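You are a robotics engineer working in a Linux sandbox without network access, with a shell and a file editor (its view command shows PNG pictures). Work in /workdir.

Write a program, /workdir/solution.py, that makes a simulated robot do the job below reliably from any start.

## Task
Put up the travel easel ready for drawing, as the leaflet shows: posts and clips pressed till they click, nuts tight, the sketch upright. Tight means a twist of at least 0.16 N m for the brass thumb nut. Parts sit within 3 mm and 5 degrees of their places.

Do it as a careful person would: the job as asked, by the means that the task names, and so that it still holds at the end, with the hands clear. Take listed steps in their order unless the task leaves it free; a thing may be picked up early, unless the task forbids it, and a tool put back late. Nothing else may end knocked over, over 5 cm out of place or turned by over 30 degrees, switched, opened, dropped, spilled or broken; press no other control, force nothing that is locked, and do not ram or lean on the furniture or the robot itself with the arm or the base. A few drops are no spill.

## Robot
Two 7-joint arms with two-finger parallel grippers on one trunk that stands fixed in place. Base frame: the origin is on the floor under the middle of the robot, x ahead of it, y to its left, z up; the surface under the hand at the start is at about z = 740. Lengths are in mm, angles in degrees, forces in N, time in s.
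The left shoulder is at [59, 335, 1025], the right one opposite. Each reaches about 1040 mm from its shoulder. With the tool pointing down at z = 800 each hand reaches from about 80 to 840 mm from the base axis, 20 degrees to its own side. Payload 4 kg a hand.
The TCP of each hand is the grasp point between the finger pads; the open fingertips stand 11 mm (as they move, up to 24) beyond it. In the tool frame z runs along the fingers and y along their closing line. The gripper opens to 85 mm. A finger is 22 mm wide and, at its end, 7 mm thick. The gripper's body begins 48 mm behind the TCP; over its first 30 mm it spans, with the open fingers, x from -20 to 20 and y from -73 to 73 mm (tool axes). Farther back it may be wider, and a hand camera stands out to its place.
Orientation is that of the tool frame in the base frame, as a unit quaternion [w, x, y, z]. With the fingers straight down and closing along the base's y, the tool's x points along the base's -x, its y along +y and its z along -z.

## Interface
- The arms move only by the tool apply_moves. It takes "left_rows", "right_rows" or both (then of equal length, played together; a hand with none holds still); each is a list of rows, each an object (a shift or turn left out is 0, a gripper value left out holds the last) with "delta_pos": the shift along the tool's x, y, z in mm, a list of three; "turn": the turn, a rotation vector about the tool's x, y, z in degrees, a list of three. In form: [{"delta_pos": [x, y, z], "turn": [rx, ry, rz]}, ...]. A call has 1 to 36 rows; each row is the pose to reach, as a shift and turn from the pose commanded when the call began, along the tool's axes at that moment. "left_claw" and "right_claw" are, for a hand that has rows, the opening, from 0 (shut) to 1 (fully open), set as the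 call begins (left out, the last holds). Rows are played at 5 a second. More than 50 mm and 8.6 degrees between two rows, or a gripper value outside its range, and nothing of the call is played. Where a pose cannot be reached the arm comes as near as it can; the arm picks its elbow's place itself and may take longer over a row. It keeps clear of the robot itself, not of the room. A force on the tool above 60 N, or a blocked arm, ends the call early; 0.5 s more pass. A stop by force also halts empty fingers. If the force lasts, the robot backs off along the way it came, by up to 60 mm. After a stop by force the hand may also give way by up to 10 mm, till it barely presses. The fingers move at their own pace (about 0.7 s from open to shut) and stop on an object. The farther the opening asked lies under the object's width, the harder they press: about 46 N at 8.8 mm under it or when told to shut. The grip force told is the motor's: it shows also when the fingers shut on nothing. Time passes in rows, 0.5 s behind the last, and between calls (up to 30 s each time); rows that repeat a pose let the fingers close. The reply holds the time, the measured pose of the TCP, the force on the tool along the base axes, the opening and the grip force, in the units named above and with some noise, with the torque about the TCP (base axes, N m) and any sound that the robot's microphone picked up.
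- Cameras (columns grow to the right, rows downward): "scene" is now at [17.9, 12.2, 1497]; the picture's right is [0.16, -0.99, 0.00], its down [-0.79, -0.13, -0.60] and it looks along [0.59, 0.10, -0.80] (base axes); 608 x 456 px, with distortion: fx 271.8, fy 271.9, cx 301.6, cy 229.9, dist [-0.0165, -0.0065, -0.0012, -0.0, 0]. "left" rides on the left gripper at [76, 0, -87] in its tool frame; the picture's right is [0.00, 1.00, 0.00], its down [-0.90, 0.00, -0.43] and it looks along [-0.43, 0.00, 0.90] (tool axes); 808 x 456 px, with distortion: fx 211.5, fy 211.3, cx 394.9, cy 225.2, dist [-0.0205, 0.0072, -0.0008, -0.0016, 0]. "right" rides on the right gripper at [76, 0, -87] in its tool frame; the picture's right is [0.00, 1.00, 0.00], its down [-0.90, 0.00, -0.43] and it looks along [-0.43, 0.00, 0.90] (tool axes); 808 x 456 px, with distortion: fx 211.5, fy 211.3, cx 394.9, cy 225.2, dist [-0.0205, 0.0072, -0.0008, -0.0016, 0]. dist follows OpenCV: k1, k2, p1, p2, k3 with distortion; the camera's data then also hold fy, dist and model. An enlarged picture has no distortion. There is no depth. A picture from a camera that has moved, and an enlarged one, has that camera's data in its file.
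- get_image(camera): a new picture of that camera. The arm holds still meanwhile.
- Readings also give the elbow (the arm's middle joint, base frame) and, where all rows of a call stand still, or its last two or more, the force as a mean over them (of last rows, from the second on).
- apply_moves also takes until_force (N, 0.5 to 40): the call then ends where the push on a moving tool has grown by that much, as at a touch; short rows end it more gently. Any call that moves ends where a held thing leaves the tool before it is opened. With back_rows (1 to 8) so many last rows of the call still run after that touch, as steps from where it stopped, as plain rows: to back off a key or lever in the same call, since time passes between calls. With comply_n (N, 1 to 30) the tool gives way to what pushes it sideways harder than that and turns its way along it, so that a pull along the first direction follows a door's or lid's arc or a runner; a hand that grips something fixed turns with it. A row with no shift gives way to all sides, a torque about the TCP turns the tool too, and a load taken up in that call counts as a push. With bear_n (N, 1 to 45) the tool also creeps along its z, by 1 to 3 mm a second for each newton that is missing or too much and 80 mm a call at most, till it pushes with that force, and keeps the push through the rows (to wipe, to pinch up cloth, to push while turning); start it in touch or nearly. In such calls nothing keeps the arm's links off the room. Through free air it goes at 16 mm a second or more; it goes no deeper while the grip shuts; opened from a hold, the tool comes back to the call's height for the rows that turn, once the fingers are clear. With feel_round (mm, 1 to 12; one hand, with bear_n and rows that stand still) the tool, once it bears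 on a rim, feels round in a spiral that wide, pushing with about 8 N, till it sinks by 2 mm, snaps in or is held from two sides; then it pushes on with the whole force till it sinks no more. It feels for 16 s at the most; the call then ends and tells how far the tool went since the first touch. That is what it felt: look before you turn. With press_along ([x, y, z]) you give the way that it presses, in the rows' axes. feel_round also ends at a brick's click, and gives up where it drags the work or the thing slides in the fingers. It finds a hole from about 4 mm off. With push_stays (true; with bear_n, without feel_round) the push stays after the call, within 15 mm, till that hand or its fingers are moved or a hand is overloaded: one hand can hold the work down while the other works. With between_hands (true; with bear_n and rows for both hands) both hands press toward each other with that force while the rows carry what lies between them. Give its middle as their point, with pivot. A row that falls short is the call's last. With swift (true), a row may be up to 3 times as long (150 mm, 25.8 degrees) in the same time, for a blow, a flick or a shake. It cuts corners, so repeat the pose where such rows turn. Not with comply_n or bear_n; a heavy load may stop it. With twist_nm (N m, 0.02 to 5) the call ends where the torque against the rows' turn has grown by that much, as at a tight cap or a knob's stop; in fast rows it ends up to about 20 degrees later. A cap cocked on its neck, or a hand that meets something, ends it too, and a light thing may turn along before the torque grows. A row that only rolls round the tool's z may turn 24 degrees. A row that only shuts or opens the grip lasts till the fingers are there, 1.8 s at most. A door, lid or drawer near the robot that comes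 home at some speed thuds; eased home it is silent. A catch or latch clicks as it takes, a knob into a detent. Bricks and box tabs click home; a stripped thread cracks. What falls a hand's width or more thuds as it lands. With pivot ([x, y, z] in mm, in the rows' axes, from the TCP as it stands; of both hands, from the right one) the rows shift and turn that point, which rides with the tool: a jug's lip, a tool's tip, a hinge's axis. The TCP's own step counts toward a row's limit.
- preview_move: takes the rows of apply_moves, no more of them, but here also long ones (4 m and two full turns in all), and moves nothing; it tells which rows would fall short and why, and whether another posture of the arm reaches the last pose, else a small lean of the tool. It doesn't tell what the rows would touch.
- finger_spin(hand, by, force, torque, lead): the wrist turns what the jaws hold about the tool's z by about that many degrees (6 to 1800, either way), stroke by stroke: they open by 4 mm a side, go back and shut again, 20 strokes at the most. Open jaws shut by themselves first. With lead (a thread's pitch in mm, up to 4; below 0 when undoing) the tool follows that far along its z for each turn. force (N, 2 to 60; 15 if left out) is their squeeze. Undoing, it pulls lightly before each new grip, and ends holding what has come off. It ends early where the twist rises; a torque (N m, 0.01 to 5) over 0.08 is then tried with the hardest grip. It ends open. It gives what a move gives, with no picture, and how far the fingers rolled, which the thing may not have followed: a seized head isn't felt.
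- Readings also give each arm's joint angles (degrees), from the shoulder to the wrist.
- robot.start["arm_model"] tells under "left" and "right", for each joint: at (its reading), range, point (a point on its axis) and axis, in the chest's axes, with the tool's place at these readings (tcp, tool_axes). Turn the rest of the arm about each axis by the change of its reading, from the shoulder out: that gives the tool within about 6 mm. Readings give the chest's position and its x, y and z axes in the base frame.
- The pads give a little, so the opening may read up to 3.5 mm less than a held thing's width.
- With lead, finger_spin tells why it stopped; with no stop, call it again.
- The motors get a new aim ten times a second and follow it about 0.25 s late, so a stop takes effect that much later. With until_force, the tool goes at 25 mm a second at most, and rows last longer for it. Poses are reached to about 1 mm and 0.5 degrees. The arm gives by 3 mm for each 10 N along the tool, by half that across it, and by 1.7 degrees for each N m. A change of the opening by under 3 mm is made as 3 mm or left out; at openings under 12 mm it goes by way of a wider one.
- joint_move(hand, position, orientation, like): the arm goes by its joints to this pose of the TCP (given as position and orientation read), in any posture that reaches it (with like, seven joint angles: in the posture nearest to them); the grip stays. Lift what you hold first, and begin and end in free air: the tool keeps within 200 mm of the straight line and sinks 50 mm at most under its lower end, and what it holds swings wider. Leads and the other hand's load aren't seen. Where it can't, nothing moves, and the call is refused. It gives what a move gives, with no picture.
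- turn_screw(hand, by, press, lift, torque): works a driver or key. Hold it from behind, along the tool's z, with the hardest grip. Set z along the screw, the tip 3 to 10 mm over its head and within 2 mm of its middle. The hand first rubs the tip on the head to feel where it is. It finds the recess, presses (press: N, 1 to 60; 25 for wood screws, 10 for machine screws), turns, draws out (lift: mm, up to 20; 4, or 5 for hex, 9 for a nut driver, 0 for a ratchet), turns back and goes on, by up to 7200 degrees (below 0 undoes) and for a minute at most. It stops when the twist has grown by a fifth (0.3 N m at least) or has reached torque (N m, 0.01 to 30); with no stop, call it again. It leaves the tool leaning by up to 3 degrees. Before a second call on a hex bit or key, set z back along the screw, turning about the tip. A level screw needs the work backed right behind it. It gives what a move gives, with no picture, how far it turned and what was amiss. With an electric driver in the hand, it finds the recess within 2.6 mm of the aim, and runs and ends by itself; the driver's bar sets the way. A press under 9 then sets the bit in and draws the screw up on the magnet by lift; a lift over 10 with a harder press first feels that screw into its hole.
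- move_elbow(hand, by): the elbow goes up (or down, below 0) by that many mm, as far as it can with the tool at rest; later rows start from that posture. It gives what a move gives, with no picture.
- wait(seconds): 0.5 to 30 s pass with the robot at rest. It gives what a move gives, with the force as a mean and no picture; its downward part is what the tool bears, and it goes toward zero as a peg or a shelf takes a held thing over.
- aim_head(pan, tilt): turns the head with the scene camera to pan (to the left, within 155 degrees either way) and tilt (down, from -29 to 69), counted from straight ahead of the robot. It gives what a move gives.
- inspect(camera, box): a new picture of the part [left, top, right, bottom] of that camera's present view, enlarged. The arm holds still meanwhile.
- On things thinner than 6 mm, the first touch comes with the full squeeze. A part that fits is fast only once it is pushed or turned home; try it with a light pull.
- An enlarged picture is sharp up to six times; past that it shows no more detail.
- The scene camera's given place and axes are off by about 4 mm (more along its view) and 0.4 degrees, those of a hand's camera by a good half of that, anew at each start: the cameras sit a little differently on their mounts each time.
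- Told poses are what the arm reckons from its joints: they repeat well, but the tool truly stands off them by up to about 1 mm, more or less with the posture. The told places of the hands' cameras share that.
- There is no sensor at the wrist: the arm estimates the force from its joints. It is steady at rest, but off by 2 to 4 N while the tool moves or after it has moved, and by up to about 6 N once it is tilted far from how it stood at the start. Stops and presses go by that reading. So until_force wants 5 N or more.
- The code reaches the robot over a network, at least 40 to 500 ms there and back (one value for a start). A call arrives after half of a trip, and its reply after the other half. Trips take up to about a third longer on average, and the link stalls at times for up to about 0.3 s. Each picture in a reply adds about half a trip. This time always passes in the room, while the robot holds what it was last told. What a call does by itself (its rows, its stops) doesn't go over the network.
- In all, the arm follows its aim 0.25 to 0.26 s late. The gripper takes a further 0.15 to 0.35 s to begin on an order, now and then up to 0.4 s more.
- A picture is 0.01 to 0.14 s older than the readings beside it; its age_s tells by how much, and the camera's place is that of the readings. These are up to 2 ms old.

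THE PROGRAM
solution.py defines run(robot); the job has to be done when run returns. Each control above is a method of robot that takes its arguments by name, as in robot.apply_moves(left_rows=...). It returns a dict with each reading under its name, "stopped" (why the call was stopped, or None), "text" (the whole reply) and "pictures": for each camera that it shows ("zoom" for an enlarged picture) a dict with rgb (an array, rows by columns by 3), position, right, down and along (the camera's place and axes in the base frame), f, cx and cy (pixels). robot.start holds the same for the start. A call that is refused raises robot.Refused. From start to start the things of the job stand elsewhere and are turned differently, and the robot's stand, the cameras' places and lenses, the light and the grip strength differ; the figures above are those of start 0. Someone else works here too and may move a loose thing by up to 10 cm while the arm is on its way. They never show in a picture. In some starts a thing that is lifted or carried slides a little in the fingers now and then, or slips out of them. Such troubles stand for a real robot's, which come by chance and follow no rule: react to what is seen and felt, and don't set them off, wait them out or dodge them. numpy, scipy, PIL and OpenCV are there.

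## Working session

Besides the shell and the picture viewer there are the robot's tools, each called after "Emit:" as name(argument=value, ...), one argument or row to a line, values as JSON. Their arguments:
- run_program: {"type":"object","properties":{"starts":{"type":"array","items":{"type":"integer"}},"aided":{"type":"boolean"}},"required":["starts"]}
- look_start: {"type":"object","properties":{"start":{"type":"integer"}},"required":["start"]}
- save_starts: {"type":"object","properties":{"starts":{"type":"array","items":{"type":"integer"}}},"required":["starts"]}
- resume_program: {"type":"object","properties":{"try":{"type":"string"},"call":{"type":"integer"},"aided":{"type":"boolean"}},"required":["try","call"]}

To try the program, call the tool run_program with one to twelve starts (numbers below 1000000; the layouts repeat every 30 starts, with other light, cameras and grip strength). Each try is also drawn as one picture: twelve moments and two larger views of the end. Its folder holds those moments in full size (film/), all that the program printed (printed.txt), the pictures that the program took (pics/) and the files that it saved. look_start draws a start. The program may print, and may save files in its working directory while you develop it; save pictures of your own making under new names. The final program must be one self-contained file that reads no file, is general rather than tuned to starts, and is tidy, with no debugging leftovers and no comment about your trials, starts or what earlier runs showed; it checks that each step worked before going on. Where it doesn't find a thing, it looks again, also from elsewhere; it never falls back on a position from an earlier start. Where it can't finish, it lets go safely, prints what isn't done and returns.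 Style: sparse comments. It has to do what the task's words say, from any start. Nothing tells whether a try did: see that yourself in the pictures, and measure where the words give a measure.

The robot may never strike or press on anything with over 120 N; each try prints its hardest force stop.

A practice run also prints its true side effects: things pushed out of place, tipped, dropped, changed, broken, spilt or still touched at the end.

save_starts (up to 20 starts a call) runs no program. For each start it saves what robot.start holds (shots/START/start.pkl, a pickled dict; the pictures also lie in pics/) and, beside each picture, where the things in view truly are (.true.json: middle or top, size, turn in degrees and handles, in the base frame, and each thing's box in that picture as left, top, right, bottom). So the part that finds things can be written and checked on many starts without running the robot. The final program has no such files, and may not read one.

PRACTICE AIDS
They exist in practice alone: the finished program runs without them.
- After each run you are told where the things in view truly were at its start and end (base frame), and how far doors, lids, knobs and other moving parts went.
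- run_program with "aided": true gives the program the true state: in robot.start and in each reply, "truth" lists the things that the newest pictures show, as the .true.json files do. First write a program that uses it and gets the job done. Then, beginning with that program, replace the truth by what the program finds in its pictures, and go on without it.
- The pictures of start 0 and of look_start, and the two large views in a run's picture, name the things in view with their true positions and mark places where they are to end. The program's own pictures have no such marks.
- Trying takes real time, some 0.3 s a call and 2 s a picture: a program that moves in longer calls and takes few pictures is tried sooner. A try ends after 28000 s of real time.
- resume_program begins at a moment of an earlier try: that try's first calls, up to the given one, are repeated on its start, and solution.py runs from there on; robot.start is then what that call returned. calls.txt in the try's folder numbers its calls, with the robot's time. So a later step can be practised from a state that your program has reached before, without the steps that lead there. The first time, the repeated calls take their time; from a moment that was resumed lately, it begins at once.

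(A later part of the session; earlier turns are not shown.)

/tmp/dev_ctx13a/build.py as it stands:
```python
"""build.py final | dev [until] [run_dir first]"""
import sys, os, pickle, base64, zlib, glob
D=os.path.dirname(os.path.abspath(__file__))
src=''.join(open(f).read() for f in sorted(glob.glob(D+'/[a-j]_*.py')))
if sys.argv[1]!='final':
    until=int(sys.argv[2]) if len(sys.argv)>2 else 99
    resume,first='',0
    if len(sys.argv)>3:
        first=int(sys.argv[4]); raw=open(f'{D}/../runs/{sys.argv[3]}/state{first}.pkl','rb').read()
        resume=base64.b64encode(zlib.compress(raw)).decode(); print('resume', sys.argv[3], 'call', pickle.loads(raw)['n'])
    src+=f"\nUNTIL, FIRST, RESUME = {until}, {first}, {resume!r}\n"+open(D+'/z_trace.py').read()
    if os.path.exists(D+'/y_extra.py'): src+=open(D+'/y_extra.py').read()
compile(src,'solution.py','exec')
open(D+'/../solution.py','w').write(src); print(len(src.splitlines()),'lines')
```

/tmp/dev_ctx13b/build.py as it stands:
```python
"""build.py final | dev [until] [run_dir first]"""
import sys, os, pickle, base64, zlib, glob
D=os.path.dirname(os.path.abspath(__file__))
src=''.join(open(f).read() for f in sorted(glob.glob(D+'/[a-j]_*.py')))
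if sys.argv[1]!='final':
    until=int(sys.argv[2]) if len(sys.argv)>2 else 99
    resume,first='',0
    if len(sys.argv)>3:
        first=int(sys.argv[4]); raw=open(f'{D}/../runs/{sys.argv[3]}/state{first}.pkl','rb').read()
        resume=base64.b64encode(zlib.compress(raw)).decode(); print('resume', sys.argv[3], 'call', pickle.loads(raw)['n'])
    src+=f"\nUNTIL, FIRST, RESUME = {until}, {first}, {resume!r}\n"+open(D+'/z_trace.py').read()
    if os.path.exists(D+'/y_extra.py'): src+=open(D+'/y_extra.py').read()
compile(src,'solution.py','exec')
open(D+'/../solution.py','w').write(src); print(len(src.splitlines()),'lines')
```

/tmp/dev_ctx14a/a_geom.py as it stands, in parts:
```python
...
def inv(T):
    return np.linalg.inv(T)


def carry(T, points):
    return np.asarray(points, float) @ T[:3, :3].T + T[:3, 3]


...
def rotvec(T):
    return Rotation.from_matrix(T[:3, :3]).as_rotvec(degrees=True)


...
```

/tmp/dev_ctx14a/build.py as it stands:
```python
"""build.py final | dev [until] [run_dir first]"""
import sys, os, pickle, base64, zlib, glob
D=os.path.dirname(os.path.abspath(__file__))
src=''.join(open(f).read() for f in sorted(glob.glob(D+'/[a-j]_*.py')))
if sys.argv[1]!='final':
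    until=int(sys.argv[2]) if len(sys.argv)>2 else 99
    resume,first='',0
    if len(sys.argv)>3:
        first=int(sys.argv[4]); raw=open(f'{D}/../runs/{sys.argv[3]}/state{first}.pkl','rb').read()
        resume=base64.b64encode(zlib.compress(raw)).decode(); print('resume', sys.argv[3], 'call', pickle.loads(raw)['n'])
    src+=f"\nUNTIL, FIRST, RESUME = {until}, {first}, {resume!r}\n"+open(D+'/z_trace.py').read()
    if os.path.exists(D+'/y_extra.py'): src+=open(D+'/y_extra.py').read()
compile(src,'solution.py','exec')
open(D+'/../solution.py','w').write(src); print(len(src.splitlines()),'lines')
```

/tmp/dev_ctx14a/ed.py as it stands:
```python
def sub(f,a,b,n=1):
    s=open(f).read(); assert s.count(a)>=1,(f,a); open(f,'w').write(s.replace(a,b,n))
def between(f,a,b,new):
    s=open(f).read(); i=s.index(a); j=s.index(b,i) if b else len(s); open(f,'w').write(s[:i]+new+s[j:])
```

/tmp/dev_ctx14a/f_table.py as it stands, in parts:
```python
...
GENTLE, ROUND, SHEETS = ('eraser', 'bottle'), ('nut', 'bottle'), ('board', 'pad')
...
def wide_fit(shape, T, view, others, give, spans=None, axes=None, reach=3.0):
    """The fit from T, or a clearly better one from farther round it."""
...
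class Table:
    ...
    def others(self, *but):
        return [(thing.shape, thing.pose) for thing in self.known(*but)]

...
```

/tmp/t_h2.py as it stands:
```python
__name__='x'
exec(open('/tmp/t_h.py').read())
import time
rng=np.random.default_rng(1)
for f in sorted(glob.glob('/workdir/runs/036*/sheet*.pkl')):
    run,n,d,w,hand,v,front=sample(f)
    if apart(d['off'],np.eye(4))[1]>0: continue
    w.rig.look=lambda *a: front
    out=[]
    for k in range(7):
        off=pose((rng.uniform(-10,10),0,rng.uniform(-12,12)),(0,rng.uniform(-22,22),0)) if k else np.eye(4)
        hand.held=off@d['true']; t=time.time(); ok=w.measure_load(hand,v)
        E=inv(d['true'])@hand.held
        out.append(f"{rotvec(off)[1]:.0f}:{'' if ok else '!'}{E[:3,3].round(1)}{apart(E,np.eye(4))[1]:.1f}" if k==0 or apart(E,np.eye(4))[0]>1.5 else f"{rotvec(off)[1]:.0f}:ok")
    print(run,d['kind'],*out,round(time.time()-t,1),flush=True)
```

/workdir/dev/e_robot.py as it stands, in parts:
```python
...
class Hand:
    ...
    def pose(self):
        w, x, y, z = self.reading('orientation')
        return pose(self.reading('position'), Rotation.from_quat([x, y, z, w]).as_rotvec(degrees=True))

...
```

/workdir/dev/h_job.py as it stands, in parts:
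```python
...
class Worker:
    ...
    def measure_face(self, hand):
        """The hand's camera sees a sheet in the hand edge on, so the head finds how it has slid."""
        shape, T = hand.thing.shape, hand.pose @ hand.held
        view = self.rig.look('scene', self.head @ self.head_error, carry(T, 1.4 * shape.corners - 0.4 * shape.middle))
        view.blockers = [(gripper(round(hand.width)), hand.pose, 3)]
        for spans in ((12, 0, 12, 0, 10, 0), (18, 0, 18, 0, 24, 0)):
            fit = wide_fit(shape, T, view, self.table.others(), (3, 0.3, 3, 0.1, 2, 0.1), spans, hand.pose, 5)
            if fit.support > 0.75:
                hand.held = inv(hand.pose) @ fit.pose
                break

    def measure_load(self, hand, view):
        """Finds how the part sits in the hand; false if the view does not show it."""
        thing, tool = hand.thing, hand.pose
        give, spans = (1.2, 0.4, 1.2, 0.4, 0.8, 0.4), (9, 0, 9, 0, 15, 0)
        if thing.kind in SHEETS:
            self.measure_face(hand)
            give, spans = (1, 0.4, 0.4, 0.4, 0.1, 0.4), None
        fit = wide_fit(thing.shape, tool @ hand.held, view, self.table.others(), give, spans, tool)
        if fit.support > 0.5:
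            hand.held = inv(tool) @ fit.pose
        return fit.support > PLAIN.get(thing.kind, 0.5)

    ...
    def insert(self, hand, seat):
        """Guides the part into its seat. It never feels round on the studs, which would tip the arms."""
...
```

```bash
cd /workdir/dev; cat c_vision.py; sed -n 1,110p f_table.py
```

```text
# ---------------------------------------------------------------- seeing

def ramp(x, low, high):
    return np.clip((x - low) / (high - low), 0, 1)


class View:
    """An enlarged picture, with its camera's pose and the colour of the table top in it."""

    def __init__(self, picture, place, grey):
        self.place, self.f, self.grey = place, picture['f'], np.float32(grey)
        self.centre = np.array([picture['cx'], picture['cy']])
        self.size = np.array(picture['rgb'].shape[1::-1])
        self.image = cv2.GaussianBlur(picture['rgb'].astype(np.float32), (0, 0), 0.8) / self.grey
        self.blockers = []

    def project(self, points):
        c = (points - self.place[:3, 3]) @ self.place[:3, :3]
        depth = np.maximum(c[..., 2], 1)
        return self.centre + self.f * c[..., :2] / depth[..., None], depth

    def inside(self, uv, rim=3):
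        return ((uv > rim) & (uv < self.size - 1 - rim)).all(-1)

    def rays(self, uv):
        return np.c_[(uv - self.centre) / self.f, np.ones(len(uv))] @ self.place[:3, :3].T

    @staticmethod
    def read(image, uv):
        flat = np.float32(uv).reshape(-1, 2)
        grid = np.resize(flat, (len(flat) // 1000 + 1, 1000, 2))
        values = cv2.remap(image, grid, None, cv2.INTER_LINEAR, borderMode=cv2.BORDER_REPLICATE)
        return values.reshape(-1, *image.shape[2:])[:len(flat)].reshape(*uv.shape[:-1], *image.shape[2:])

    def tints(self):
        """For each tint, how much every pixel looks like it."""
        red, yellow = (np.log((self.image[..., k] + 0.04) / (self.image[..., k + 1] + 0.04)) for k in (0, 1))
        light = self.image.mean(2)
        warm = ramp(red + yellow + 0.3 * np.minimum(light, 1), 0.43, 0.56) * ramp(light, 0.1, 0.2)
        ruddy = red - 0.68 * yellow
        plain = ramp(np.abs(red) + np.abs(yellow), 0.3, 0.18)
        bare = plain * ramp(light, 0.6, 0.75) * ramp(light, 1.6, 1.4)
        ground = (cv2.blur(bare * light, (201, 201)) + 0.02) / (cv2.blur(bare, (201, 201)) + 0.02)
        black = ramp(self.image.max(2) / ground, 0.62, 0.46)
        golden = ramp(yellow - 1.3 * np.abs(red), 0.2, 0.4) * ramp(yellow + 0.2 * ramp(light, 1.1, 1.4), 0.45, 0.65)
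        glare = ramp(self.image[..., 1] * self.grey[1] + 30 * ramp(yellow, 0, 0.1), 238, 252) * ramp(red, 0.13, 0.08)
        return {
            'wood': warm * np.maximum(ramp(ruddy, -0.05, 0.02), ramp(self.image[..., 0] * self.grey[0], 240, 252)),
            'pale': warm * ramp(ruddy, 0.08, 0.01) * ramp(yellow, 0.95, 0.7),
            'brass': np.maximum(golden, 0.7 * glare),
            'blue': ramp(-red - yellow, 0.25, 0.45) * ramp(-yellow, 0.05, 0.15),
            'green': ramp(-red, 0.15, 0.3) * ramp(yellow, -0.05, 0.05),
            'black': black,
            'sepia': ramp(light / ground, 0.7, 0.5) * ramp(red, 0.12, 0.3),
            'white': plain * ramp(light, 0.6, 1.5),
            'clutter': 1 - plain * (1 - black) * ramp(light, 1.5, 1.3),
        }

    def grain(self):
        """The edges in the picture, as vectors of up to unit length at twice their angle."""
        light = self.image.mean(2)
        sums = np.zeros((3, *light.shape), np.float32)
        for k in range(3):
            u, v = (cv2.Sobel(1.6 * self.image[..., k] - 0.6 * light, -1, *order) / (8 * light + 2.8)
                    for order in ((1, 0), (0, 1)))
            for total, term in zip(sums, (u * u - v * v, 2 * u * v, u * u + v * v)):
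                total += term
        return np.dstack(sums[:2] / (sums[2] + 1e-3))

    def seen(self, points, things):
        """Which points lie in the picture and behind none of the things (shape, pose, swell)."""
        free = self.inside(self.project(points)[0])
        eye = self.place[:3, 3]
        rays = unit(points - eye)
        for shape, T, swell in [*things, *self.blockers]:
            to = carry(T, shape.middle) - eye
            near = free & (to @ to - (rays @ to) ** 2 < (shape.radius + 5) ** 2)
            if near.any():
                back = inv(T)
                free[near] = ~shape.hides(carry(back, eye), carry(back, points[near]), swell)
        return free


def camera_pose(picture):
    return frame(picture['position'], picture['down'], picture['along'])


def table_grey(picture):
    """The commonest colour on the table top."""
    view = View(picture, camera_pose(picture), (1, 1, 1))
    uv = view.project(box(range(320, 800, 16), range(-450, 500, 16), (TABLE,)))[0]
    colours = view.read(view.image, uv[view.inside(uv)]) + 1
    logs = np.log(colours)
    traits = np.c_[np.diff(logs) / 0.05, logs[:, 1] / 0.2]
    likeness = np.exp(-((traits[:, None] - traits) ** 2).sum(2))
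    alike = colours[likeness[likeness.sum(1).argmax()] > 0.1]
    return alike.mean(0) * np.percentile(alike[:, 1], 70) / alike[:, 1].mean()


def stitch(pictures):
    """One picture from enlarged ones that a camera took from the same place."""
    f = pictures[0]['f']
    spans = np.array([[(np.array(corner) - (p['cx'], p['cy'])) * f / p['f']
                       for corner in ((0, 0), p['rgb'].shape[1::-1])] for p in pictures])
    low, high = spans.min((0, 1)), spans.max((0, 1))
    rgb = np.zeros((*(high - low).astype(int)[::-1], 3), np.uint8)
    for p, span in zip(pictures, spans):
        cv2.warpAffine(p['rgb'], np.c_[np.eye(2) * f / p['f'], span[0] - low], rgb.shape[1::-1], rgb,
                       borderMode=cv2.BORDER_TRANSPARENT)
    return dict(pictures[0], rgb=rgb, cx=-low[0], cy=-low[1])


def visible_edges(view, shape, T, others):
    """Rows of shape.edges that the view shows, which are outline, their inward side and their spacing."""
    rows = shape.edges
    to_eye = unit(carry(inv(T), view.place[:3, 3]) - rows[:, :3])
    first, second = (to_eye * rows[:, 6:9]).sum(1), (to_eye * rows[:, 9:12]).sum(1)
    rim = rows[:, 12] < 0
    outline = ~rim & (first * second < 0)
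    crease = ~rim & (np.minimum(first, second) > 0.12) & ((rows[:, 6:9] * rows[:, 9:12]).sum(1) < 0.5)
    facing = np.flatnonzero(outline | crease | rim & (first > 0.15))
    facing = facing[view.inside(view.project(carry(T, rows[facing, :3]))[0])]
    length = np.cumsum(np.linalg.norm(np.cross(to_eye[facing], rows[facing, 3:6]), axis=1))
    for most in (700, 2400):
        thinning = max(len(facing) / most, 1)
        keep = facing[np.diff(np.floor(length / thinning), prepend=-1) > 0]
        keep = keep[view.seen(carry(T, rows[keep, :3]), [(shape, T, -0.15), *others])]
        if len(keep) > 130 or thinning < 1.5:
            break
    inward = np.where((first < second)[:, None], -rows[:, 6:9], -rows[:, 9:12])
    return rows[keep], outline[keep], inward[keep], shape.step * thinning


def find_edges(view, shape, T, others, reach):
    """Looks across each visible edge for its trace in the picture, up to reach mm away.

    Gives the points, the planes through the camera in which they are seen, their weights,
    the size of a pixel there, whether they are outline, and their spacing.
    """
    rows, outline, inward, spacing = visible_edges(view, shape, T, others)
    if len(rows) < 4:
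        return np.zeros((0, 3)), np.zeros((0, 4)), *np.zeros((3, 0)), 0
    points = carry(T, rows[:, :3])
    uv, depth = view.project(points)
    along = unit(view.project(points + rows[:, 3:6] @ T[:3, :3].T)[0] - uv)
    across = along[:, ::-1] * [1, -1]
    across[((view.project(points + inward @ T[:3, :3].T)[0] - uv) * across).sum(1) > 0] *= -1
    span = np.clip(reach * view.f / depth, 3.0, 45)
    k = np.arange(-int(span.max()) - 3, int(span.max()) + 4)
    line = uv[:, None] + k[:, None] * across[:, None]
    colour = sum(view.read(view.image, line + side * along[:, None]) for side in (-1.5, 0, 1.5)) / 3
    change = np.gradient(colour, axis=1)
    light = change.mean(2, keepdims=True)
    contrast = np.sqrt(light[..., 0] ** 2 + 2.5 * ((change - light) ** 2).sum(2))
    strength = contrast / (colour.mean(2) + 0.35)
    own = np.zeros_like(contrast)
    for solid in np.unique(rows[outline, 12]).astype(int):
        if shape.tints[solid]:
            mine = outline & (rows[:, 12] == solid)
            own[mine] = view.read(view.tints[shape.tints[solid]], line[mine])
    leaving = np.clip(np.roll(own, 3, 1) - np.roll(own, -3, 1), 0, 1)
    peak = (contrast >= np.roll(contrast, 1, 1)) & (contrast > np.roll(contrast, -1, 1))
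    peak &= (strength > 0.012) & (np.abs(k) <= span[:, None])
    merit = peak * np.sqrt(np.minimum(strength, 0.08)) * (1 + 2.5 * leaving) * np.exp(-(k / span[:, None]) ** 2)
    n, best = np.arange(len(rows)), merit.argmax(1).clip(1, len(k) - 2)
    before, at, after = (contrast[n, best + d] for d in (-1, 0, 1))
    offset = k[best] + np.clip(0.5 * (before - after) / np.minimum(before - 2 * at + after, -1e-9), -0.5, 0.5)
    trace = uv + offset[:, None] * across
    normal = unit(np.cross(view.rays(trace), view.rays(trace + across[:, ::-1] * [1, -1])))
    weight = (merit.max(1) > 0) * np.where(outline | (rows[:, 12] < 0), 1.0, 0.35)
    return rows[:, :3], np.c_[normal, -normal @ view.place[:3, 3]], weight, depth / view.f, outline, spacing


def sweep(view, shape, T, others, spans, axes, count=3):
    """The poses round T at which the view's edges run most like the shape's; spans as a fit's give."""
    rows = visible_edges(view, shape, T, others)[0]
    if len(rows) < 8:
        return []
    rows = rows[::len(rows) // 160 + 1]
    points = carry(T, rows[:, :3])
    uv, depth = view.project(points)
    u, v = unit(view.project(points + rows[:, 3:6] @ T[:3, :3].T)[0] - uv).T
    points = carry(inv(axes), points)
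    steps = np.repeat([1.5, np.degrees(1.5 / np.linalg.norm(points - points.mean(0), axis=1).max())], 3)
    counts = np.minimum(np.round(np.divide(spans, steps)), [14, 14, 14, 6, 6, 6]).astype(int)
    cells = np.array(list(itertools.product(*(range(-n, n + 1) for n in counts))))
    changes = cells * np.divide(spans, np.maximum(counts, 1))
    grain = cv2.GaussianBlur(view.grain, (0, 0), max(0.8 * view.f / np.median(depth), 0.8))
    runs = np.c_[v * v - u * u, -2 * u * v]
    rarity = (np.maximum(runs @ runs.T, 0) ** 2).sum(1) ** -0.5
    scores, poses = np.zeros(len(cells)), []
    for batch in np.array_split(np.arange(len(cells)), len(cells) // 500 + 1):
        turns = Rotation.from_rotvec(changes[batch, 3:], degrees=True).as_matrix()
        uv = view.project(carry(axes, points @ turns.transpose(0, 2, 1) + changes[batch, None, :3]))[0]
        scores[batch] = np.sqrt(np.maximum((view.read(grain, uv) * runs).sum(2), 0) + 0.02) @ rarity
    for _ in range(count):
        best = scores.argmax()
        poses.append(axes @ pose(changes[best, :3], changes[best, 3:]) @ inv(axes) @ T)
        scores[np.abs(cells - cells[best])[:, :3].max(1) < 3] = 0
    return poses


class Fit:
    """A pose fitted to edges.

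    Support is the share of them that was found where it should be. Evidence is their length,
    less half of those that were missed: it tells between quite different poses of one part.
    """

    def __init__(self, shape, T, view, others=(), give=(5, 5, 5, 5, 5, 5), axes=None, reach=3.0):
        """give: how far the pose may shift along and turn about the axes (a pose; else the room's).

        A seventh unknown lets the outline swell or shrink a little, as blur makes it do.
        """
        axes = shift(*carry(T, shape.middle)) if axes is None else axes
        others = [(s, at, 0.6) for s, at in others]
        start, change = T, np.zeros(7)
        self.support = self.evidence = 0.0
        for search in (reach, reach * 0.7, max(reach * 0.4, 1.5), 1.2, 0.9):
            points, planes, weight, pixel, outline, spacing = find_edges(view, shape, T, others, search)
            if np.count_nonzero(weight) < 8:
                break
            normals = planes[:, :3] @ axes[:3, :3]
            for _ in range(5):
                placed = carry(T, points)
                miss = (placed * planes[:, :3]).sum(1) + planes[:, 3] + change[6] * outline
                scale = np.hypot(search * 0.3, pixel * 0.7)
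                trust = weight / (1 + (miss / scale) ** 2) ** 2 / (0.25 ** 2 + pixel ** 2) * min(40 / weight.sum(), 1)
                J = np.c_[normals, np.radians(np.cross(carry(inv(axes), placed), normals)), outline]
                prior = np.diag(1 / np.square([*give, 0.12]))
                change -= np.linalg.solve(J.T * trust @ J + prior, J.T @ (trust * miss) + prior @ change)
                T = axes @ pose(change[:3], change[3:6]) @ inv(axes) @ start
            close = (weight > 0) & (np.abs(miss) < np.hypot(0.4, 1.2 * pixel))
            counts = np.where(weight == 0.35, 0.35, 1)
            facing = counts[:, None] * (planes[:, :3] @ T[:3, :3]) ** 4
            weakest = ((close @ facing + 1) / (facing.sum(0) + 1)).min()
            self.support = 0.6 * (close @ counts) / counts.sum() + 0.4 * weakest
            self.evidence = spacing * (1.5 * close - 0.5).sum()
        self.pose, self.change = T, change[:6]
        self.tint = tint_match(shape, T, view, others)
        self.score = self.support * self.tint
        self.merit = max(self.evidence, 1) * self.support ** 0.5 * self.tint
        self.good = self.tint > 0.12 and self.support > (0.55 if self.tint > 0.3 else 0.85)


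def tint_match(shape, T, view, others):
    """The share of the shape's visible surface that has its tint."""
    rows = shape.skin(max(2.0, round(shape.radius / 25)))
    points = carry(T, rows[:, :3])
    facing = np.flatnonzero((unit(view.place[:3, 3] - points) * (rows[:, 3:6] @ T[:3, :3].T)).sum(1) > 0.3)
    facing = facing[::len(facing) // 400 + 1]
    facing = facing[view.seen(points[facing], [(shape, T, -0.15), *others])]
    hits = [view.read(view.tints[shape.tints[solid]], view.project(points[facing[rows[facing, 6] == solid]])[0])
            for solid in np.unique(rows[facing, 6]).astype(int) if shape.tints[solid]]
    return float(np.concatenate(hits).mean()) if hits else 0.0


# ---------------------------------------------------------------- what is on the table

KIT = ('base', 'leaflet', 'rack', 'holder', 'cradle', 'ledge', 'rail', 'arm', 'arm', 'bottle', 'eraser',
       'nut', 'nut', 'short post', 'short post', 'clip', 'clip')
FITTINGS = ('leaflet', 'rack', 'holder', 'cradle')
GENTLE, ROUND, SHEETS = ('eraser', 'bottle'), ('nut', 'bottle'), ('board', 'pad')
PLAIN = {'clip': 0.8, 'arm': 0.75}
AREA = ((170, 900), (-660, 740))
LEVEL = (5, 5, 0.05, 0.05, 0.05, 5)
NEARLY_LEVEL = (5, 5, 0.6, 0.25, 0.25, 5)
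ROUGH = (6, 6, 4, 0.5, 0.5, 6)
STOWED = (5, 5, 0.5, 1.5, 1.5, 5)
LOOSE = (5, 5, 5, 6, 6, 6)
ODDS = {NEARLY_LEVEL: 1.0, STOWED: 0.9, LOOSE: 0.8}


class Thing:
    """A thing is upset if it may lie any way up: after a fall, or once it was not where it had been."""

    def __init__(self, kind, carrier=None, slot=None):
        self.kind, self.shape = kind, SHAPES[kind]
        self.carrier, self.slot = carrier, slot
        self.pose = self.last = None
        self.upset = False

    @property
    def middle(self):
        return carry(self.pose, self.shape.middle)

    def corners(self, margin=0):
        return carry(self.pose, self.shape.corners + margin * unit(self.shape.corners - self.shape.middle))

    def cloud(self):
        return carry(self.pose, self.shape.skin(int(np.clip(self.shape.radius / 30, 3, 8)))[:, :3])


def laid(shape, T):
    """The pose nearest to T in which the shape rests on the table."""
    rest = max(shape.rests, key=lambda rest: rest[2, :3] @ T[2, :3])
    middle = shift(*carry(T, shape.middle))
    T = middle @ pose(rotvec=swing(T[:3, :3] @ rest[2, :3], Z)) @ inv(middle) @ T
    return moved(T, -Z * headroom(shape, T))


def lies(shape, T):
    return max(apart(laid(shape, T), T)) < 1.5


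def usual_rest(kind):
    """How a thing of this kind is laid out."""
    T = {'short post': turn(Y, 90), 'clip': UPRIGHT}.get(kind)
    return np.eye(4) if T is None else moved(T, -Z * carry(T, SHAPES[kind].corners)[:, 2].min())


@functools.cache
def distinct_rests(kind):
    """The ways in which a part can lie, with only one of those that look the same."""
    rests, twins = [], TWINS.get(kind, [np.eye(4)])
    for T in sorted(SHAPES[kind].rests, key=lambda T: -T[2, 2].round(1) - 0.01 * T[2, 0]):
        low = carry(T, SHAPES[kind].corners)[:, 2].max() < 130
        if low and all(angle(T[2, :3], (rest @ twin)[2, :3]) > 20 for rest in rests for twin in twins):
            rests.append(T)
    return rests


def likest(kind, T, wanted):
    """Of the poses in which a part looks as it does at T, the nearest to a wanted one."""
    if kind in ROUND:
        return frame(T[:3, 3], wanted[:3, 1], T[:3, 2])
    return min((T @ twin for twin in TWINS.get(kind, [np.eye(4)])), key=lambda T: apart(T, wanted)[1])


def propped(shape, T, eye, cloud):
    """The pose in which a shape that is seen at T comes to rest on the table and on a cloud of points."""
    relief = np.full((512, 512), TABLE)
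    np.maximum.at(relief, tuple((cloud[:, :2] // 4).astype(int).T), cloud[:, 2])
    relief = cv2.morphologyEx(relief, cv2.MORPH_CLOSE, np.ones((3, 3)))
    middle, skin = carry(T, shape.middle), shape.skin(4)[:, :3] - shape.middle
    tilts = Rotation.from_rotvec(box(range(-12, 13, 2), range(-12, 13, 2), (0,)), degrees=True)
    T = T.copy()
    for _ in range(4):
        options = tilts.as_matrix() @ T[:3, :3]
        points = skin[::len(skin) // 1500 + 1] @ options.transpose(0, 2, 1)
        under = relief[tuple(np.moveaxis((points[..., :2] + middle[:2]) // 4, 2, 0).astype(int))]
        heights = (under - points[..., 2]).max(1)
        best = np.argmin(heights + tilts.magnitude())
        middle = eye + (middle - eye) * (heights[best] - eye[2]) / (middle[2] - eye[2])
        T[:3, :3], T[:3, 3] = options[best], middle - options[best] @ shape.middle
    return T


def wide_fit(shape, T, view, others, give, spans=None, axes=None, reach=3.0):
    """The fit from T, or a clearly better one from farther round it."""
    if axes is None:
        axes = frame(carry(T, shape.middle), T[:3, np.abs(T[2, :3]).argmin()], Z)
    best, around = Fit(shape, T, view, others, give, axes, reach), T
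    for turning in (1, 0) if spans else ():
        if best.support < 0.9:
            for start in sweep(view, shape, around, [(s, at, 0.6) for s, at in others],
                               np.multiply(spans, np.repeat([1, turning], 3)), around @ inv(T) @ axes, 2 + turning):
                fit = Fit(shape, start, view, others, give, start @ inv(T) @ axes, 2)
                best = fit if fit.score > best.score + 0.03 else best
        around = best.pose
    return best


def best_fit(kind, shape, T, view, others, give=LEVEL, spans=None, reach=3.0):
    """The best of the fits from T and from the poses that look much like it."""
```

```bash
cd /workdir/dev; cat > /tmp/e1.py <<'EOF'
import sys; sys.path.insert(0,'/workdir/dev')
from ed import *
sub('h_job.py', """            fit = wide_fit(shape, T, view, self.table.others(), (3, 0.3, 3, 0.1, 2, 0.1), spans, hand.pose, 5)
            if fit.support > 0.75:
                hand.held = inv(hand.pose) @ fit.pose
                break
""", """            fit = wide_fit(shape, T, view, self.table.others(), (3, 1.5, 3, 0.5, 2, 0.5), spans, hand.pose, 5)
            if fit.support > 0.75:
                slide = inv(hand.pose) @ fit.pose @ inv(hand.held)
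                if np.abs(carry(fit.pose, shape.corners) - carry(T, shape.corners)).max() > 3:
                    hand.held = pose(slide[:3, 3] * (X + Z), rotvec(slide) * Y) @ hand.held
                break
""")
EOF
python /tmp/e1.py; python build.py dev; cat /tmp/pre.py; timeout 560 python /tmp/t_h2.py
```

```text
2237 lines
exec(open('/workdir/dev/tools.py').read().replace("os.path.dirname(os.path.abspath(__file__))","'/workdir/dev'"))
def looks(run): return sorted(int(f.split('look')[1][:-4]) for f in glob.glob(f'/workdir/runs/{run}/look*.pkl'))
def crop(v,mid,r=22,size=380,items=()):
    uv,d=v.project(mid); h=r*v.f/d; s=size/(2*h)
    M=np.array([[s,0,size/2-s*uv[0]],[0,s,size/2-s*uv[1]]])
    im=cv2.warpAffine(np.clip(v.image*150,0,255).astype('u1')[...,::-1],M,(size,size),flags=cv2.INTER_CUBIC)
    for sh,T in items:
        rows,outl,*_=visible_edges(v,sh,T,[])
        for p,o in zip(v.project(carry(T,rows[:,:3]))[0]@M[:,:2].T+M[:,2],outl): cv2.circle(im,tuple((p*16).astype(int)),14,(0,255,0) if o else (255,0,255),-1,cv2.LINE_AA,4)
    cv2.putText(im,f'{angle(v.place[:3,3]-mid,Z):.0f}deg {d:.0f}mm',(3,13),0,0.5,(0,255,255),1)
    return im
036_start1 board 0:[-0.2 -0.2  0.2]0.2 -16:ok -3:ok 2:ok 2:ok -9:ok -4:ok 0.2
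036_start12 board 0:[-0.2 -0.2 -0.1]0.1 11:ok 21:ok 2:ok 21:ok 5:ok 18:ok 0.4
036_start17 board 0:[-0.  -0.  -0.2]0.3 -2:ok 16:ok 15:ok 11:ok 8:ok 13:ok 0.2
036_start23 board 0:[-0.5 -0.   0. ]0.1 16:ok -1:ok 6:ok -10:ok 13:ok -1:ok 0.2
036_start4 board 0:[-0.  -0.   0.1]0.3 4:ok 18:ok 7:ok -13:ok 14:ok -8:ok 0.2
036_start7 board 0:[-0.1 -0.   0. ]0.1 -5:ok -3:ok -5:ok -3:ok 14:ok -13:ok 0.2
036_start7 pad 0:[ 0.5  0.  -0. ]0.0 -11:ok 12:ok -5:ok -2:ok 10:ok -6:ok 0.1
```

```bash
cd /workdir/dev; cat > /tmp/e2.py <<'EOF'
import sys; sys.path.insert(0,'/workdir/dev')
from ed import *
sub('h_job.py', """                    hand.held = pose(slide[:3, 3] * (X + Z), rotvec(slide) * Y) @ hand.held
                break
""", """                    hand.held = pose(slide[:3, 3] * (X + Z), rotvec(slide) * Y) @ hand.held
                return True
        return False
""")
sub('h_job.py', """        if thing.kind in SHEETS:
            self.measure_face(hand)
            give, spans""", """        if thing.kind in SHEETS and self.measure_face(hand):
            give, spans""")
EOF
python /tmp/e2.py; python build.py dev; cat e_robot.py; cat dry.py
```

```text
2237 lines


# ---------------------------------------------------------------- the arms

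UPPER_ARM, FOREARM, WRIST = 420.8, 314.3, 309.5
DOWN = turn(Y, 180)
HOVER = 70.0


class Rig:
    """The robot's calls and its latest readings. Catches are clicks heard and nuts come tight."""

    def __init__(self, robot):
        self.robot, self.last = robot, robot.start
        self.lenses = robot.start['pictures']
        self.greys = {name: table_grey(picture) for name, picture in self.lenses.items()}
        self.catches = 0

    def call(self, method, **arguments):
        try:
            reply = getattr(self.robot, method)(**arguments)
        except self.robot.Refused as refusal:
            raise Trouble(f'{method} was refused: {refusal}')
        if 'left_position' in reply:
            self.last = reply
        self.catches += bool(re.search(r'heard.*(snap|click)|rose to the torque', reply['text']))
        return reply

    def enlarge(self, camera, middle, zoom):
        size = np.array(self.lenses[camera]['rgb'].shape[1::-1])
        half = size / 2 / np.clip(zoom, 1.01, 6)
        middle = np.clip(middle, half, size - half)
        corners = np.r_[middle - half, middle + half].round().astype(int)
        return self.call('inspect', camera=camera, box=corners.tolist())['pictures']['zoom']

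    def look(self, camera, place, points):
        """An enlarged view of the points from a camera that stands at this place."""
        lens, seen = self.lenses[camera], carry(inv(place), points)
        size = np.array(lens['rgb'].shape[1::-1])
        uv = np.clip(lens['f'] * seen[:, :2] / np.maximum(seen[:, 2:], 1) + (lens['cx'], lens['cy']), 0, size)
        picture = self.enlarge(camera, (uv.min(0) + uv.max(0)) / 2, (size / (np.ptp(uv, axis=0) + 16)).min())
        return View(picture, place, self.greys[camera])


class Hand:
    def __init__(self, rig, name):
        self.rig, self.name = rig, name
        self.side = 1 if name == 'left' else -1
        self.shoulder = np.add(rig.last['chest position'], (59, 335.3 * self.side, 0))
        self.home = pose((400, 570 * self.side, 1030), Z * (180 + 9 * self.side)) @ DOWN
        self.mount = MOUNT
        self.thing = self.held = None
        self.idle_force = np.zeros(3)

    def reading(self, name):
        return self.rig.last[f'{self.name}_{name}']

    @property
    def pose(self):
        w, x, y, z = self.reading('orientation')
        return pose(self.reading('position'), Rotation.from_quat([x, y, z, w]).as_rotvec(degrees=True))

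    @property
    def width(self):
        return self.reading('width')

    def posture(self, T):
        """Stretch of the arm, lean of the upper arm, bend of the wrist and roll of the last joint."""
        z = T[..., :3, 2]
        line = T[..., :3, 3] - WRIST * z - self.shoulder
        stretch, way = np.linalg.norm(line, axis=-1, keepdims=True), unit(line)
        along = (UPPER_ARM ** 2 - FOREARM ** 2 + stretch ** 2) / (2 * stretch)
        elbow = way * along + unit(Z - way * way[..., 2:]) * np.sqrt(np.maximum(UPPER_ARM ** 2 - along ** 2, 0))
        axis = np.cross(line - elbow, z)
        roll = np.degrees(np.arctan2((axis * T[..., :3, 0]).sum(-1), -(axis * T[..., :3, 1]).sum(-1)))
        return stretch[..., 0], angle(way, Z) - angle(way, elbow), angle(line - elbow, z), -roll * self.side

    def strain(self, T):
        """A cost that grows toward the limits of the arm and of the room, and is infinite beyond them."""
        stretch, lean, bend, roll = self.posture(T)
        wrist = T[..., :3, 3] - WRIST * T[..., :3, 2]
        aside = np.abs(wrist[..., 1])
        trunk = np.hypot(np.maximum(wrist[..., 0], 0), np.maximum(aside - 330, 0))
        other = np.hypot(wrist[..., 0] - 120, wrist[..., 1] + self.shoulder[1])
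        shares = np.array([ramp(stretch, 680, 727), ramp(stretch, 380, 290), ramp(lean, 18, 3), ramp(bend, 95, 112),
                           0.7 * ramp(bend, 25, 5), ramp(np.abs(roll), 120, 165),
                           ramp(trunk, 260, 125), ramp(aside, 610, 690), 0.9 * ramp(other, 200, 90)])
        return np.where(shares.max(0) < 1, 2 * (shares ** 2).sum(0), np.inf)

    def within_reach(self, T, lean=3):
        """The pose, shifted level till the arm is not stretched, upright at the shoulder or sharp at the wrist."""
        line = T[:3, 3] - WRIST * T[:3, 2] - self.shoulder
        out, elbow = np.hypot(*line[:2]), carry(turn(Y, lean), Z * UPPER_ARM)
        near, far, beyond = np.sqrt(np.maximum(np.square([290, 727, FOREARM]) - (line[2] - [0, 0, elbow[2]]) ** 2, 0))
        way = np.r_[line[:2], 0] / out
        T = moved(T, way * (np.clip(out, max(near, elbow[0] + beyond), far) - out))
        return next((at for back in range(0, 130, 10) if self.posture(at := moved(T, -way * back))[2] < 113), T)

    @property
    def flipped(self):
        """Whether the shoulder or the wrist is bent the other way than usual."""
        joints = self.reading('joint angles')
        return joints[1] < 3 or abs(joints[4]) > 120 or joints[5] < -15

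    def drifted(self, limit):
        """Whether the arm has left its usual posture, with the elbow up, by more than this angle."""
        return self.flipped or abs(self.reading('joint angles')[2]) > limit

    def rows(self, poses):
        rows, back, last = [], inv(self.pose), np.zeros(3)
        for T in poses:
            short = rotvec(back @ T)
            last = min(short, short - 360 * unit(short), key=lambda way: np.linalg.norm(way - last))
            rows.append({'delta_pos': (back @ T)[:3, 3].tolist(), 'turn': last.tolist()})
        return rows

    def reaches(self, poses):
        rows = self.rows(poses[::-(len(poses) // 36 + 1)][::-1])
        return 'short' not in self.rig.call('preview_move', **{f'{self.name}_rows': rows})['text']

    def move(self, poses, width=None, **how):
        """One call through the poses."""
        if width is not None:
            how[f'{self.name}_claw'] = float(np.clip(width / 85, 0, 1))
        reply = self.rig.call('apply_moves', **{f'{self.name}_rows': self.rows(poses)}, **how)
        if self.thing and 'left the tool' in reply['text']:
            lost, self.thing = self.thing, None
            lost.upset = True
            if lies(lost.shape, lost.last):
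                lost.last = laid(lost.shape, self.pose @ self.held)
            raise Trouble(f'the {lost.kind} slipped out')
        return reply

    def follow(self, poses, width=None):
        """Goes through the poses in free air."""
        for start in range(0, len(poses), 20):
            part = poses[start:start + 20]
            stopped = self.move(part + part[-1:], width)['stopped']
            if not stopped and 2.5 < apart(self.pose, part[-1])[0] < 30:
                stopped = self.move(blend(self.pose, part[-1], 10) + part[-1:])['stopped']
            self.idle_force = np.array(self.reading('wrist_force'))
            distance, twist = apart(self.pose, part[-1])
            if stopped or distance > 8 or twist > 4:
                raise Trouble(f'the {self.name} hand stopped short: {stopped}')

    def line(self, T, width=None, step=30):
        self.follow(blend(self.pose, T, step), width)

    def feel(self, T, force, slow=0):
        """Goes straight to T, slowly at both ends, or till it meets this force; gives what is left."""
        start = self.pose
        length = np.linalg.norm(T[:3, 3] - start[:3, 3])
        marks = [0]
        while marks[-1] < length:
            gentle = marks[-1] < slow or marks[-1] > length - 10
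            marks.append(min(marks[-1] + (1.5 if gentle else max(4, length / 18)), length))
        poses = []
        for mark in marks[1:] + marks[-1:]:
            poses.append(start @ pose(rotvec=rotvec(inv(start) @ T) * min(mark / 8, mark / length + 0.5, 1)))
            poses[-1][:3, 3] += (T[:3, 3] - start[:3, 3]) * mark / length
        self.move(poses, until_force=force)
        return (T[:3, 3] - self.pose[:3, 3]) @ unit(T[:3, 3] - start[:3, 3])

    def press(self, way, force, **how):
        """Pushes one way with this force and keeps the push; gives how far the hand went."""
        start = self.pose
        self.move([start] * 6, bear_n=float(np.clip(force - self.idle_force @ way, 1, 45)),
                  press_along=(way @ start[:3, :3]).tolist(), **how)
        return (self.pose - start)[:3, 3] @ way

    def withdraw(self):
        self.line(self.within_reach(self.pose @ shift(z=-HOVER)), step=15)

    def untangle(self, T):
        """Goes to a pose by the joints, into the usual posture; false if there is no such way."""
        x, y, z, w = Rotation.from_matrix(T[:3, :3]).as_quat()
        with contextlib.suppress(Trouble):
            self.rig.call('joint_move', hand=self.name, position=T[:3, 3].tolist(), orientation=[w, x, y, z],
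                          like=[-35, 20, 0, 88, 0, 72, 26])
        return apart(self.pose, T)[0] < 15

    def jaws(self, width):
        return self.move([self.pose], width)

    def look(self, points):
        view = self.rig.look(self.name, self.pose @ self.mount, points)
        view.blockers = [(gripper(round(self.width), False), self.pose, 1.5)]
        return view

    def calibrate(self):
        """Finds how the camera sits on the hand from the open fingers in its picture."""
        pads = open_pads()
        view = self.look(carry(self.pose, np.vstack([pads.corners, pads.corners + 15 * Z])))
        view.place, view.blockers, T = MOUNT, [], np.eye(4)
        for reach in (7, 1.5):
            fit = Fit(pads, T, view, give=(4, 4, 4, 0.25, 0.25, 0.25), axes=MOUNT, reach=reach)
            T = fit.pose
        self.mount = inv(T) @ MOUNT
        return fit.support > 0.7
"""dry.py run_dir... : kinematic dry run of the job from a saved state0 (perfect vision, min-norm IK)."""
import sys, time, pickle, numpy as np
exec(open('/workdir/dev/tools.py').read())
AM=pickle.load(open('/workdir/shots/0/start.pkl','rb'))['arm_model']
class Arm:
    def __init__(s,n):
        m=AM[n]; s.at,s.ax,s.pt,s.rg=(np.array(m[k],float) for k in ('at','axis','point','range'))
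        s.T0=np.eye(4); s.T0[:3,:3]=np.array(m['tool_axes']).T; s.T0[:3,3]=m['tcp']; s.T0=frame(s.T0[:3,3],s.T0[:3,1],s.T0[:3,2]); s.q=s.at.copy(); s.w=85.
    def fk(s,q):
        R=Rotation.from_rotvec(unit(s.ax)*(q-s.at)[:,None],degrees=True).as_matrix(); M=shift(z=1024.6); A=[];P=[]
        for r,a,p in zip(R,s.ax,s.pt):
            A.append(M[:3,:3]@a); P.append(carry(M,p)); S=np.eye(4); S[:3,:3]=r; S[:3,3]=p-r@p; M=M@S
        T=M@s.T0; A=np.array(A); return T,np.vstack([np.cross(A,T[:3,3]-np.array(P)).T/400,A.T])
    def ik(s,q,G,n=12):
        for _ in range(n):
            T,J=s.fk(q); e=np.r_[(G-T)[:3,3]/400,np.radians(rotvec(G@inv(T)))]
            if np.abs(e).max()<5e-4: break
            free=np.ones(7)
            for _ in range(2):
                Jf=J*free; d=np.degrees(Jf.T@np.linalg.solve(Jf@Jf.T+1e-4*np.eye(6),e)); d*=min(1,10/np.abs(d).max())
                bad=(q+d<s.rg[:,0])|(q+d>s.rg[:,1])
                if not bad.any(): break
                free[bad]=0
            q=np.clip(q+d,*s.rg.T)
        return q,max(apart(s.fk(q)[0],G))
    def play(s,rows):
        T=s.fk(s.q)[0]; q=s.q; worst=0; Q=[]
        for r in rows:
            q,e=s.ik(q,T@pose(r['delta_pos'],r['turn'])); worst=max(worst,e); Q.append(q)
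        return q,worst,np.array(Q)
class Fake:
    class Refused(Exception): pass
    def __init__(s): s.arms={n:Arm(n) for n in ('left','right')}; s.n=0; s.ext=np.zeros(7); s.minj2=99; s.jm=0; s.short=0
    def reply(s,text='',stopped=None):
        r={'text':text,'stopped':stopped,'chest position':[0,0,1024.6]}
        for n,a in s.arms.items():
            T=a.fk(a.q)[0]; x,y,z,w=Rotation.from_matrix(T[:3,:3]).as_quat()
            r.update({n+'_position':T[:3,3],n+'_orientation':[w,x,y,z],n+'_width':a.w,n+'_wrist_force':[0,0,0],n+'_joint angles':a.q})
        return r
    def preview_move(s,**k):
        (n,rows),=k.items(); e=s.arms[n[:-5]].play(rows)[1]; s.short+=e>3
        return {'text':'short' if e>3 else ''}
    def apply_moves(s,**k):
        s.n+=1; n='left' if 'left_rows' in k else 'right'; a=s.arms[n]; rows=k[n+'_rows']
        assert 1<=len(rows)<=36,len(rows)
        P=[np.eye(4)]+[pose(r['delta_pos'],r['turn']) for r in rows]
        for A,B in zip(P,P[1:]): d,t=apart(A,B); assert d<50 and t<8.6,(d,t)
        a.q,e,Q=a.play(rows); s.ext=np.maximum(s.ext,np.abs(Q).max(0)); s.minj2=min(s.minj2,Q[:,1].min())
        if n+'_claw' in k:
            w=85*k[n+'_claw']; a.w=s.between if w<s.between<a.w+1 else w
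        return s.reply('heard: snap' if k.get('bear_n',0)>20 else '')
    between=-1
    def finger_spin(s,**k): s.arms[k['hand']].w=34; return s.reply('rose to the torque','twist')
    def aim_head(s,**k): return s.reply()
    def joint_move(s,hand,position,orientation,like):
        w,x,y,z=orientation; a=s.arms[hand]; s.jm+=1
        a.q=a.ik(np.array(like,float),pose(position,Rotation.from_quat([x,y,z,w]).as_rotvec(degrees=True)),60)[0]; return s.reply()
class Fit:
    def __init__(s,shape,T,*a,**k): s.pose,s.good,s.support,s.score,s.evidence,s.tint=T,True,1,1,1,1
def best_fit(kind,shape,T,*a,**k): return Fit(shape,T)
Table.search=lambda *a:[]
class V: place=shift(0,0,1500)
Hand.look=lambda s,p:V
Worker.survey=lambda s:(s.park(),_fl(s.table,V))
def _fl(s,v,*a):
    for t in s.things:
        if t.pose is None and t.last is not None: t.pose=t.last
Table.find_lost=_fl
_take=Worker.take
def take(s,hand,thing,planned,grip,width):
    s.rig.robot.between=width; s.legs+=1
    try: return _take(s,hand,thing,planned,grip,width)
    finally: s.rig.robot.between=-1
Worker.take=take
_plan=Plan.__init__
def plan(s,*a,**k): _plan(s,*a,**k); PL.append(s)
Plan.__init__=plan
def dry(state,name,first=0,verbose=False,edit=None):
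    global PL
    w=worker(state); f=Fake(); w.rig.robot=f; w.rig.catches=0; w.part=None; w.tried=None
    if edit: edit(w)
    for h in w.hands: h.untangle(h.home)
    f.jm=0; out=[]; t0=time.time()
    miss=[t.kind for t in w.table.things if t.pose is None]
    for seat in STEPS[first:]:
        w.legs=0; PL=[]; ok=w.put(seat)
        c=[p.cost for p in PL[:len([t for t in w.table.things if t.kind==seat.kind])+ok]]
        out.append(f"{min(c or [-1]):.0f}"+"'"*(w.legs-1)+('' if ok else 'X'))
        if verbose: print(seat.name,ok,w.legs,[h.reading('joint angles').round() for h in w.hands])
        if not ok: break
    print(name,' '.join(out),'| j',f.ext.round().astype(int),'minJ2',round(f.minj2),'jm',f.jm,'short',f.short,f'{time.time()-t0:.0f}s',miss or '',flush=True)
if __name__=='__main__':
    for r in sys.argv[1:]: dry(pickle.load(open(f'/workdir/runs/{r}/state0.pkl','rb')),r)
```

```bash
cd /workdir/dev; sed -i 's/^Hand.look=lambda s,p:V$/Hand.look=lambda s,p:V\nWorker.measure_face=lambda s,h:False/' dry.py; python build.py dev; timeout 300 python dry.py 028_start120; ls y_extra.py; tail -5 /workdir/solution.py; cp -r /workdir/dev /tmp/dev_ctx15a
```

```text
2237 lines
028_start120 1 0 3 4 1 1 0 2 1 0 3 1 7' 7' 0 0 0 | j [ 79  86  80 123  95 104 128] minJ2 11 jm 4 short 0 24s 
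    w = _L['w']
    pickle.dump(_state(w), open('state_end.pkl', 'wb'))
    if not os.path.exists(f'state{len(w.table.members)-1}.pkl') and not any(h.thing for h in w.hands):
        pickle.dump(_state(w), open(f'state{len(w.table.members)-1}.pkl', 'wb'))
    print(f"on easel: {len(w.table.members)-1}, calls {_L['n']}, real {time.time()-_L['t0']:.0f} s")
ls: cannot access 'y_extra.py': No such file or directory
```

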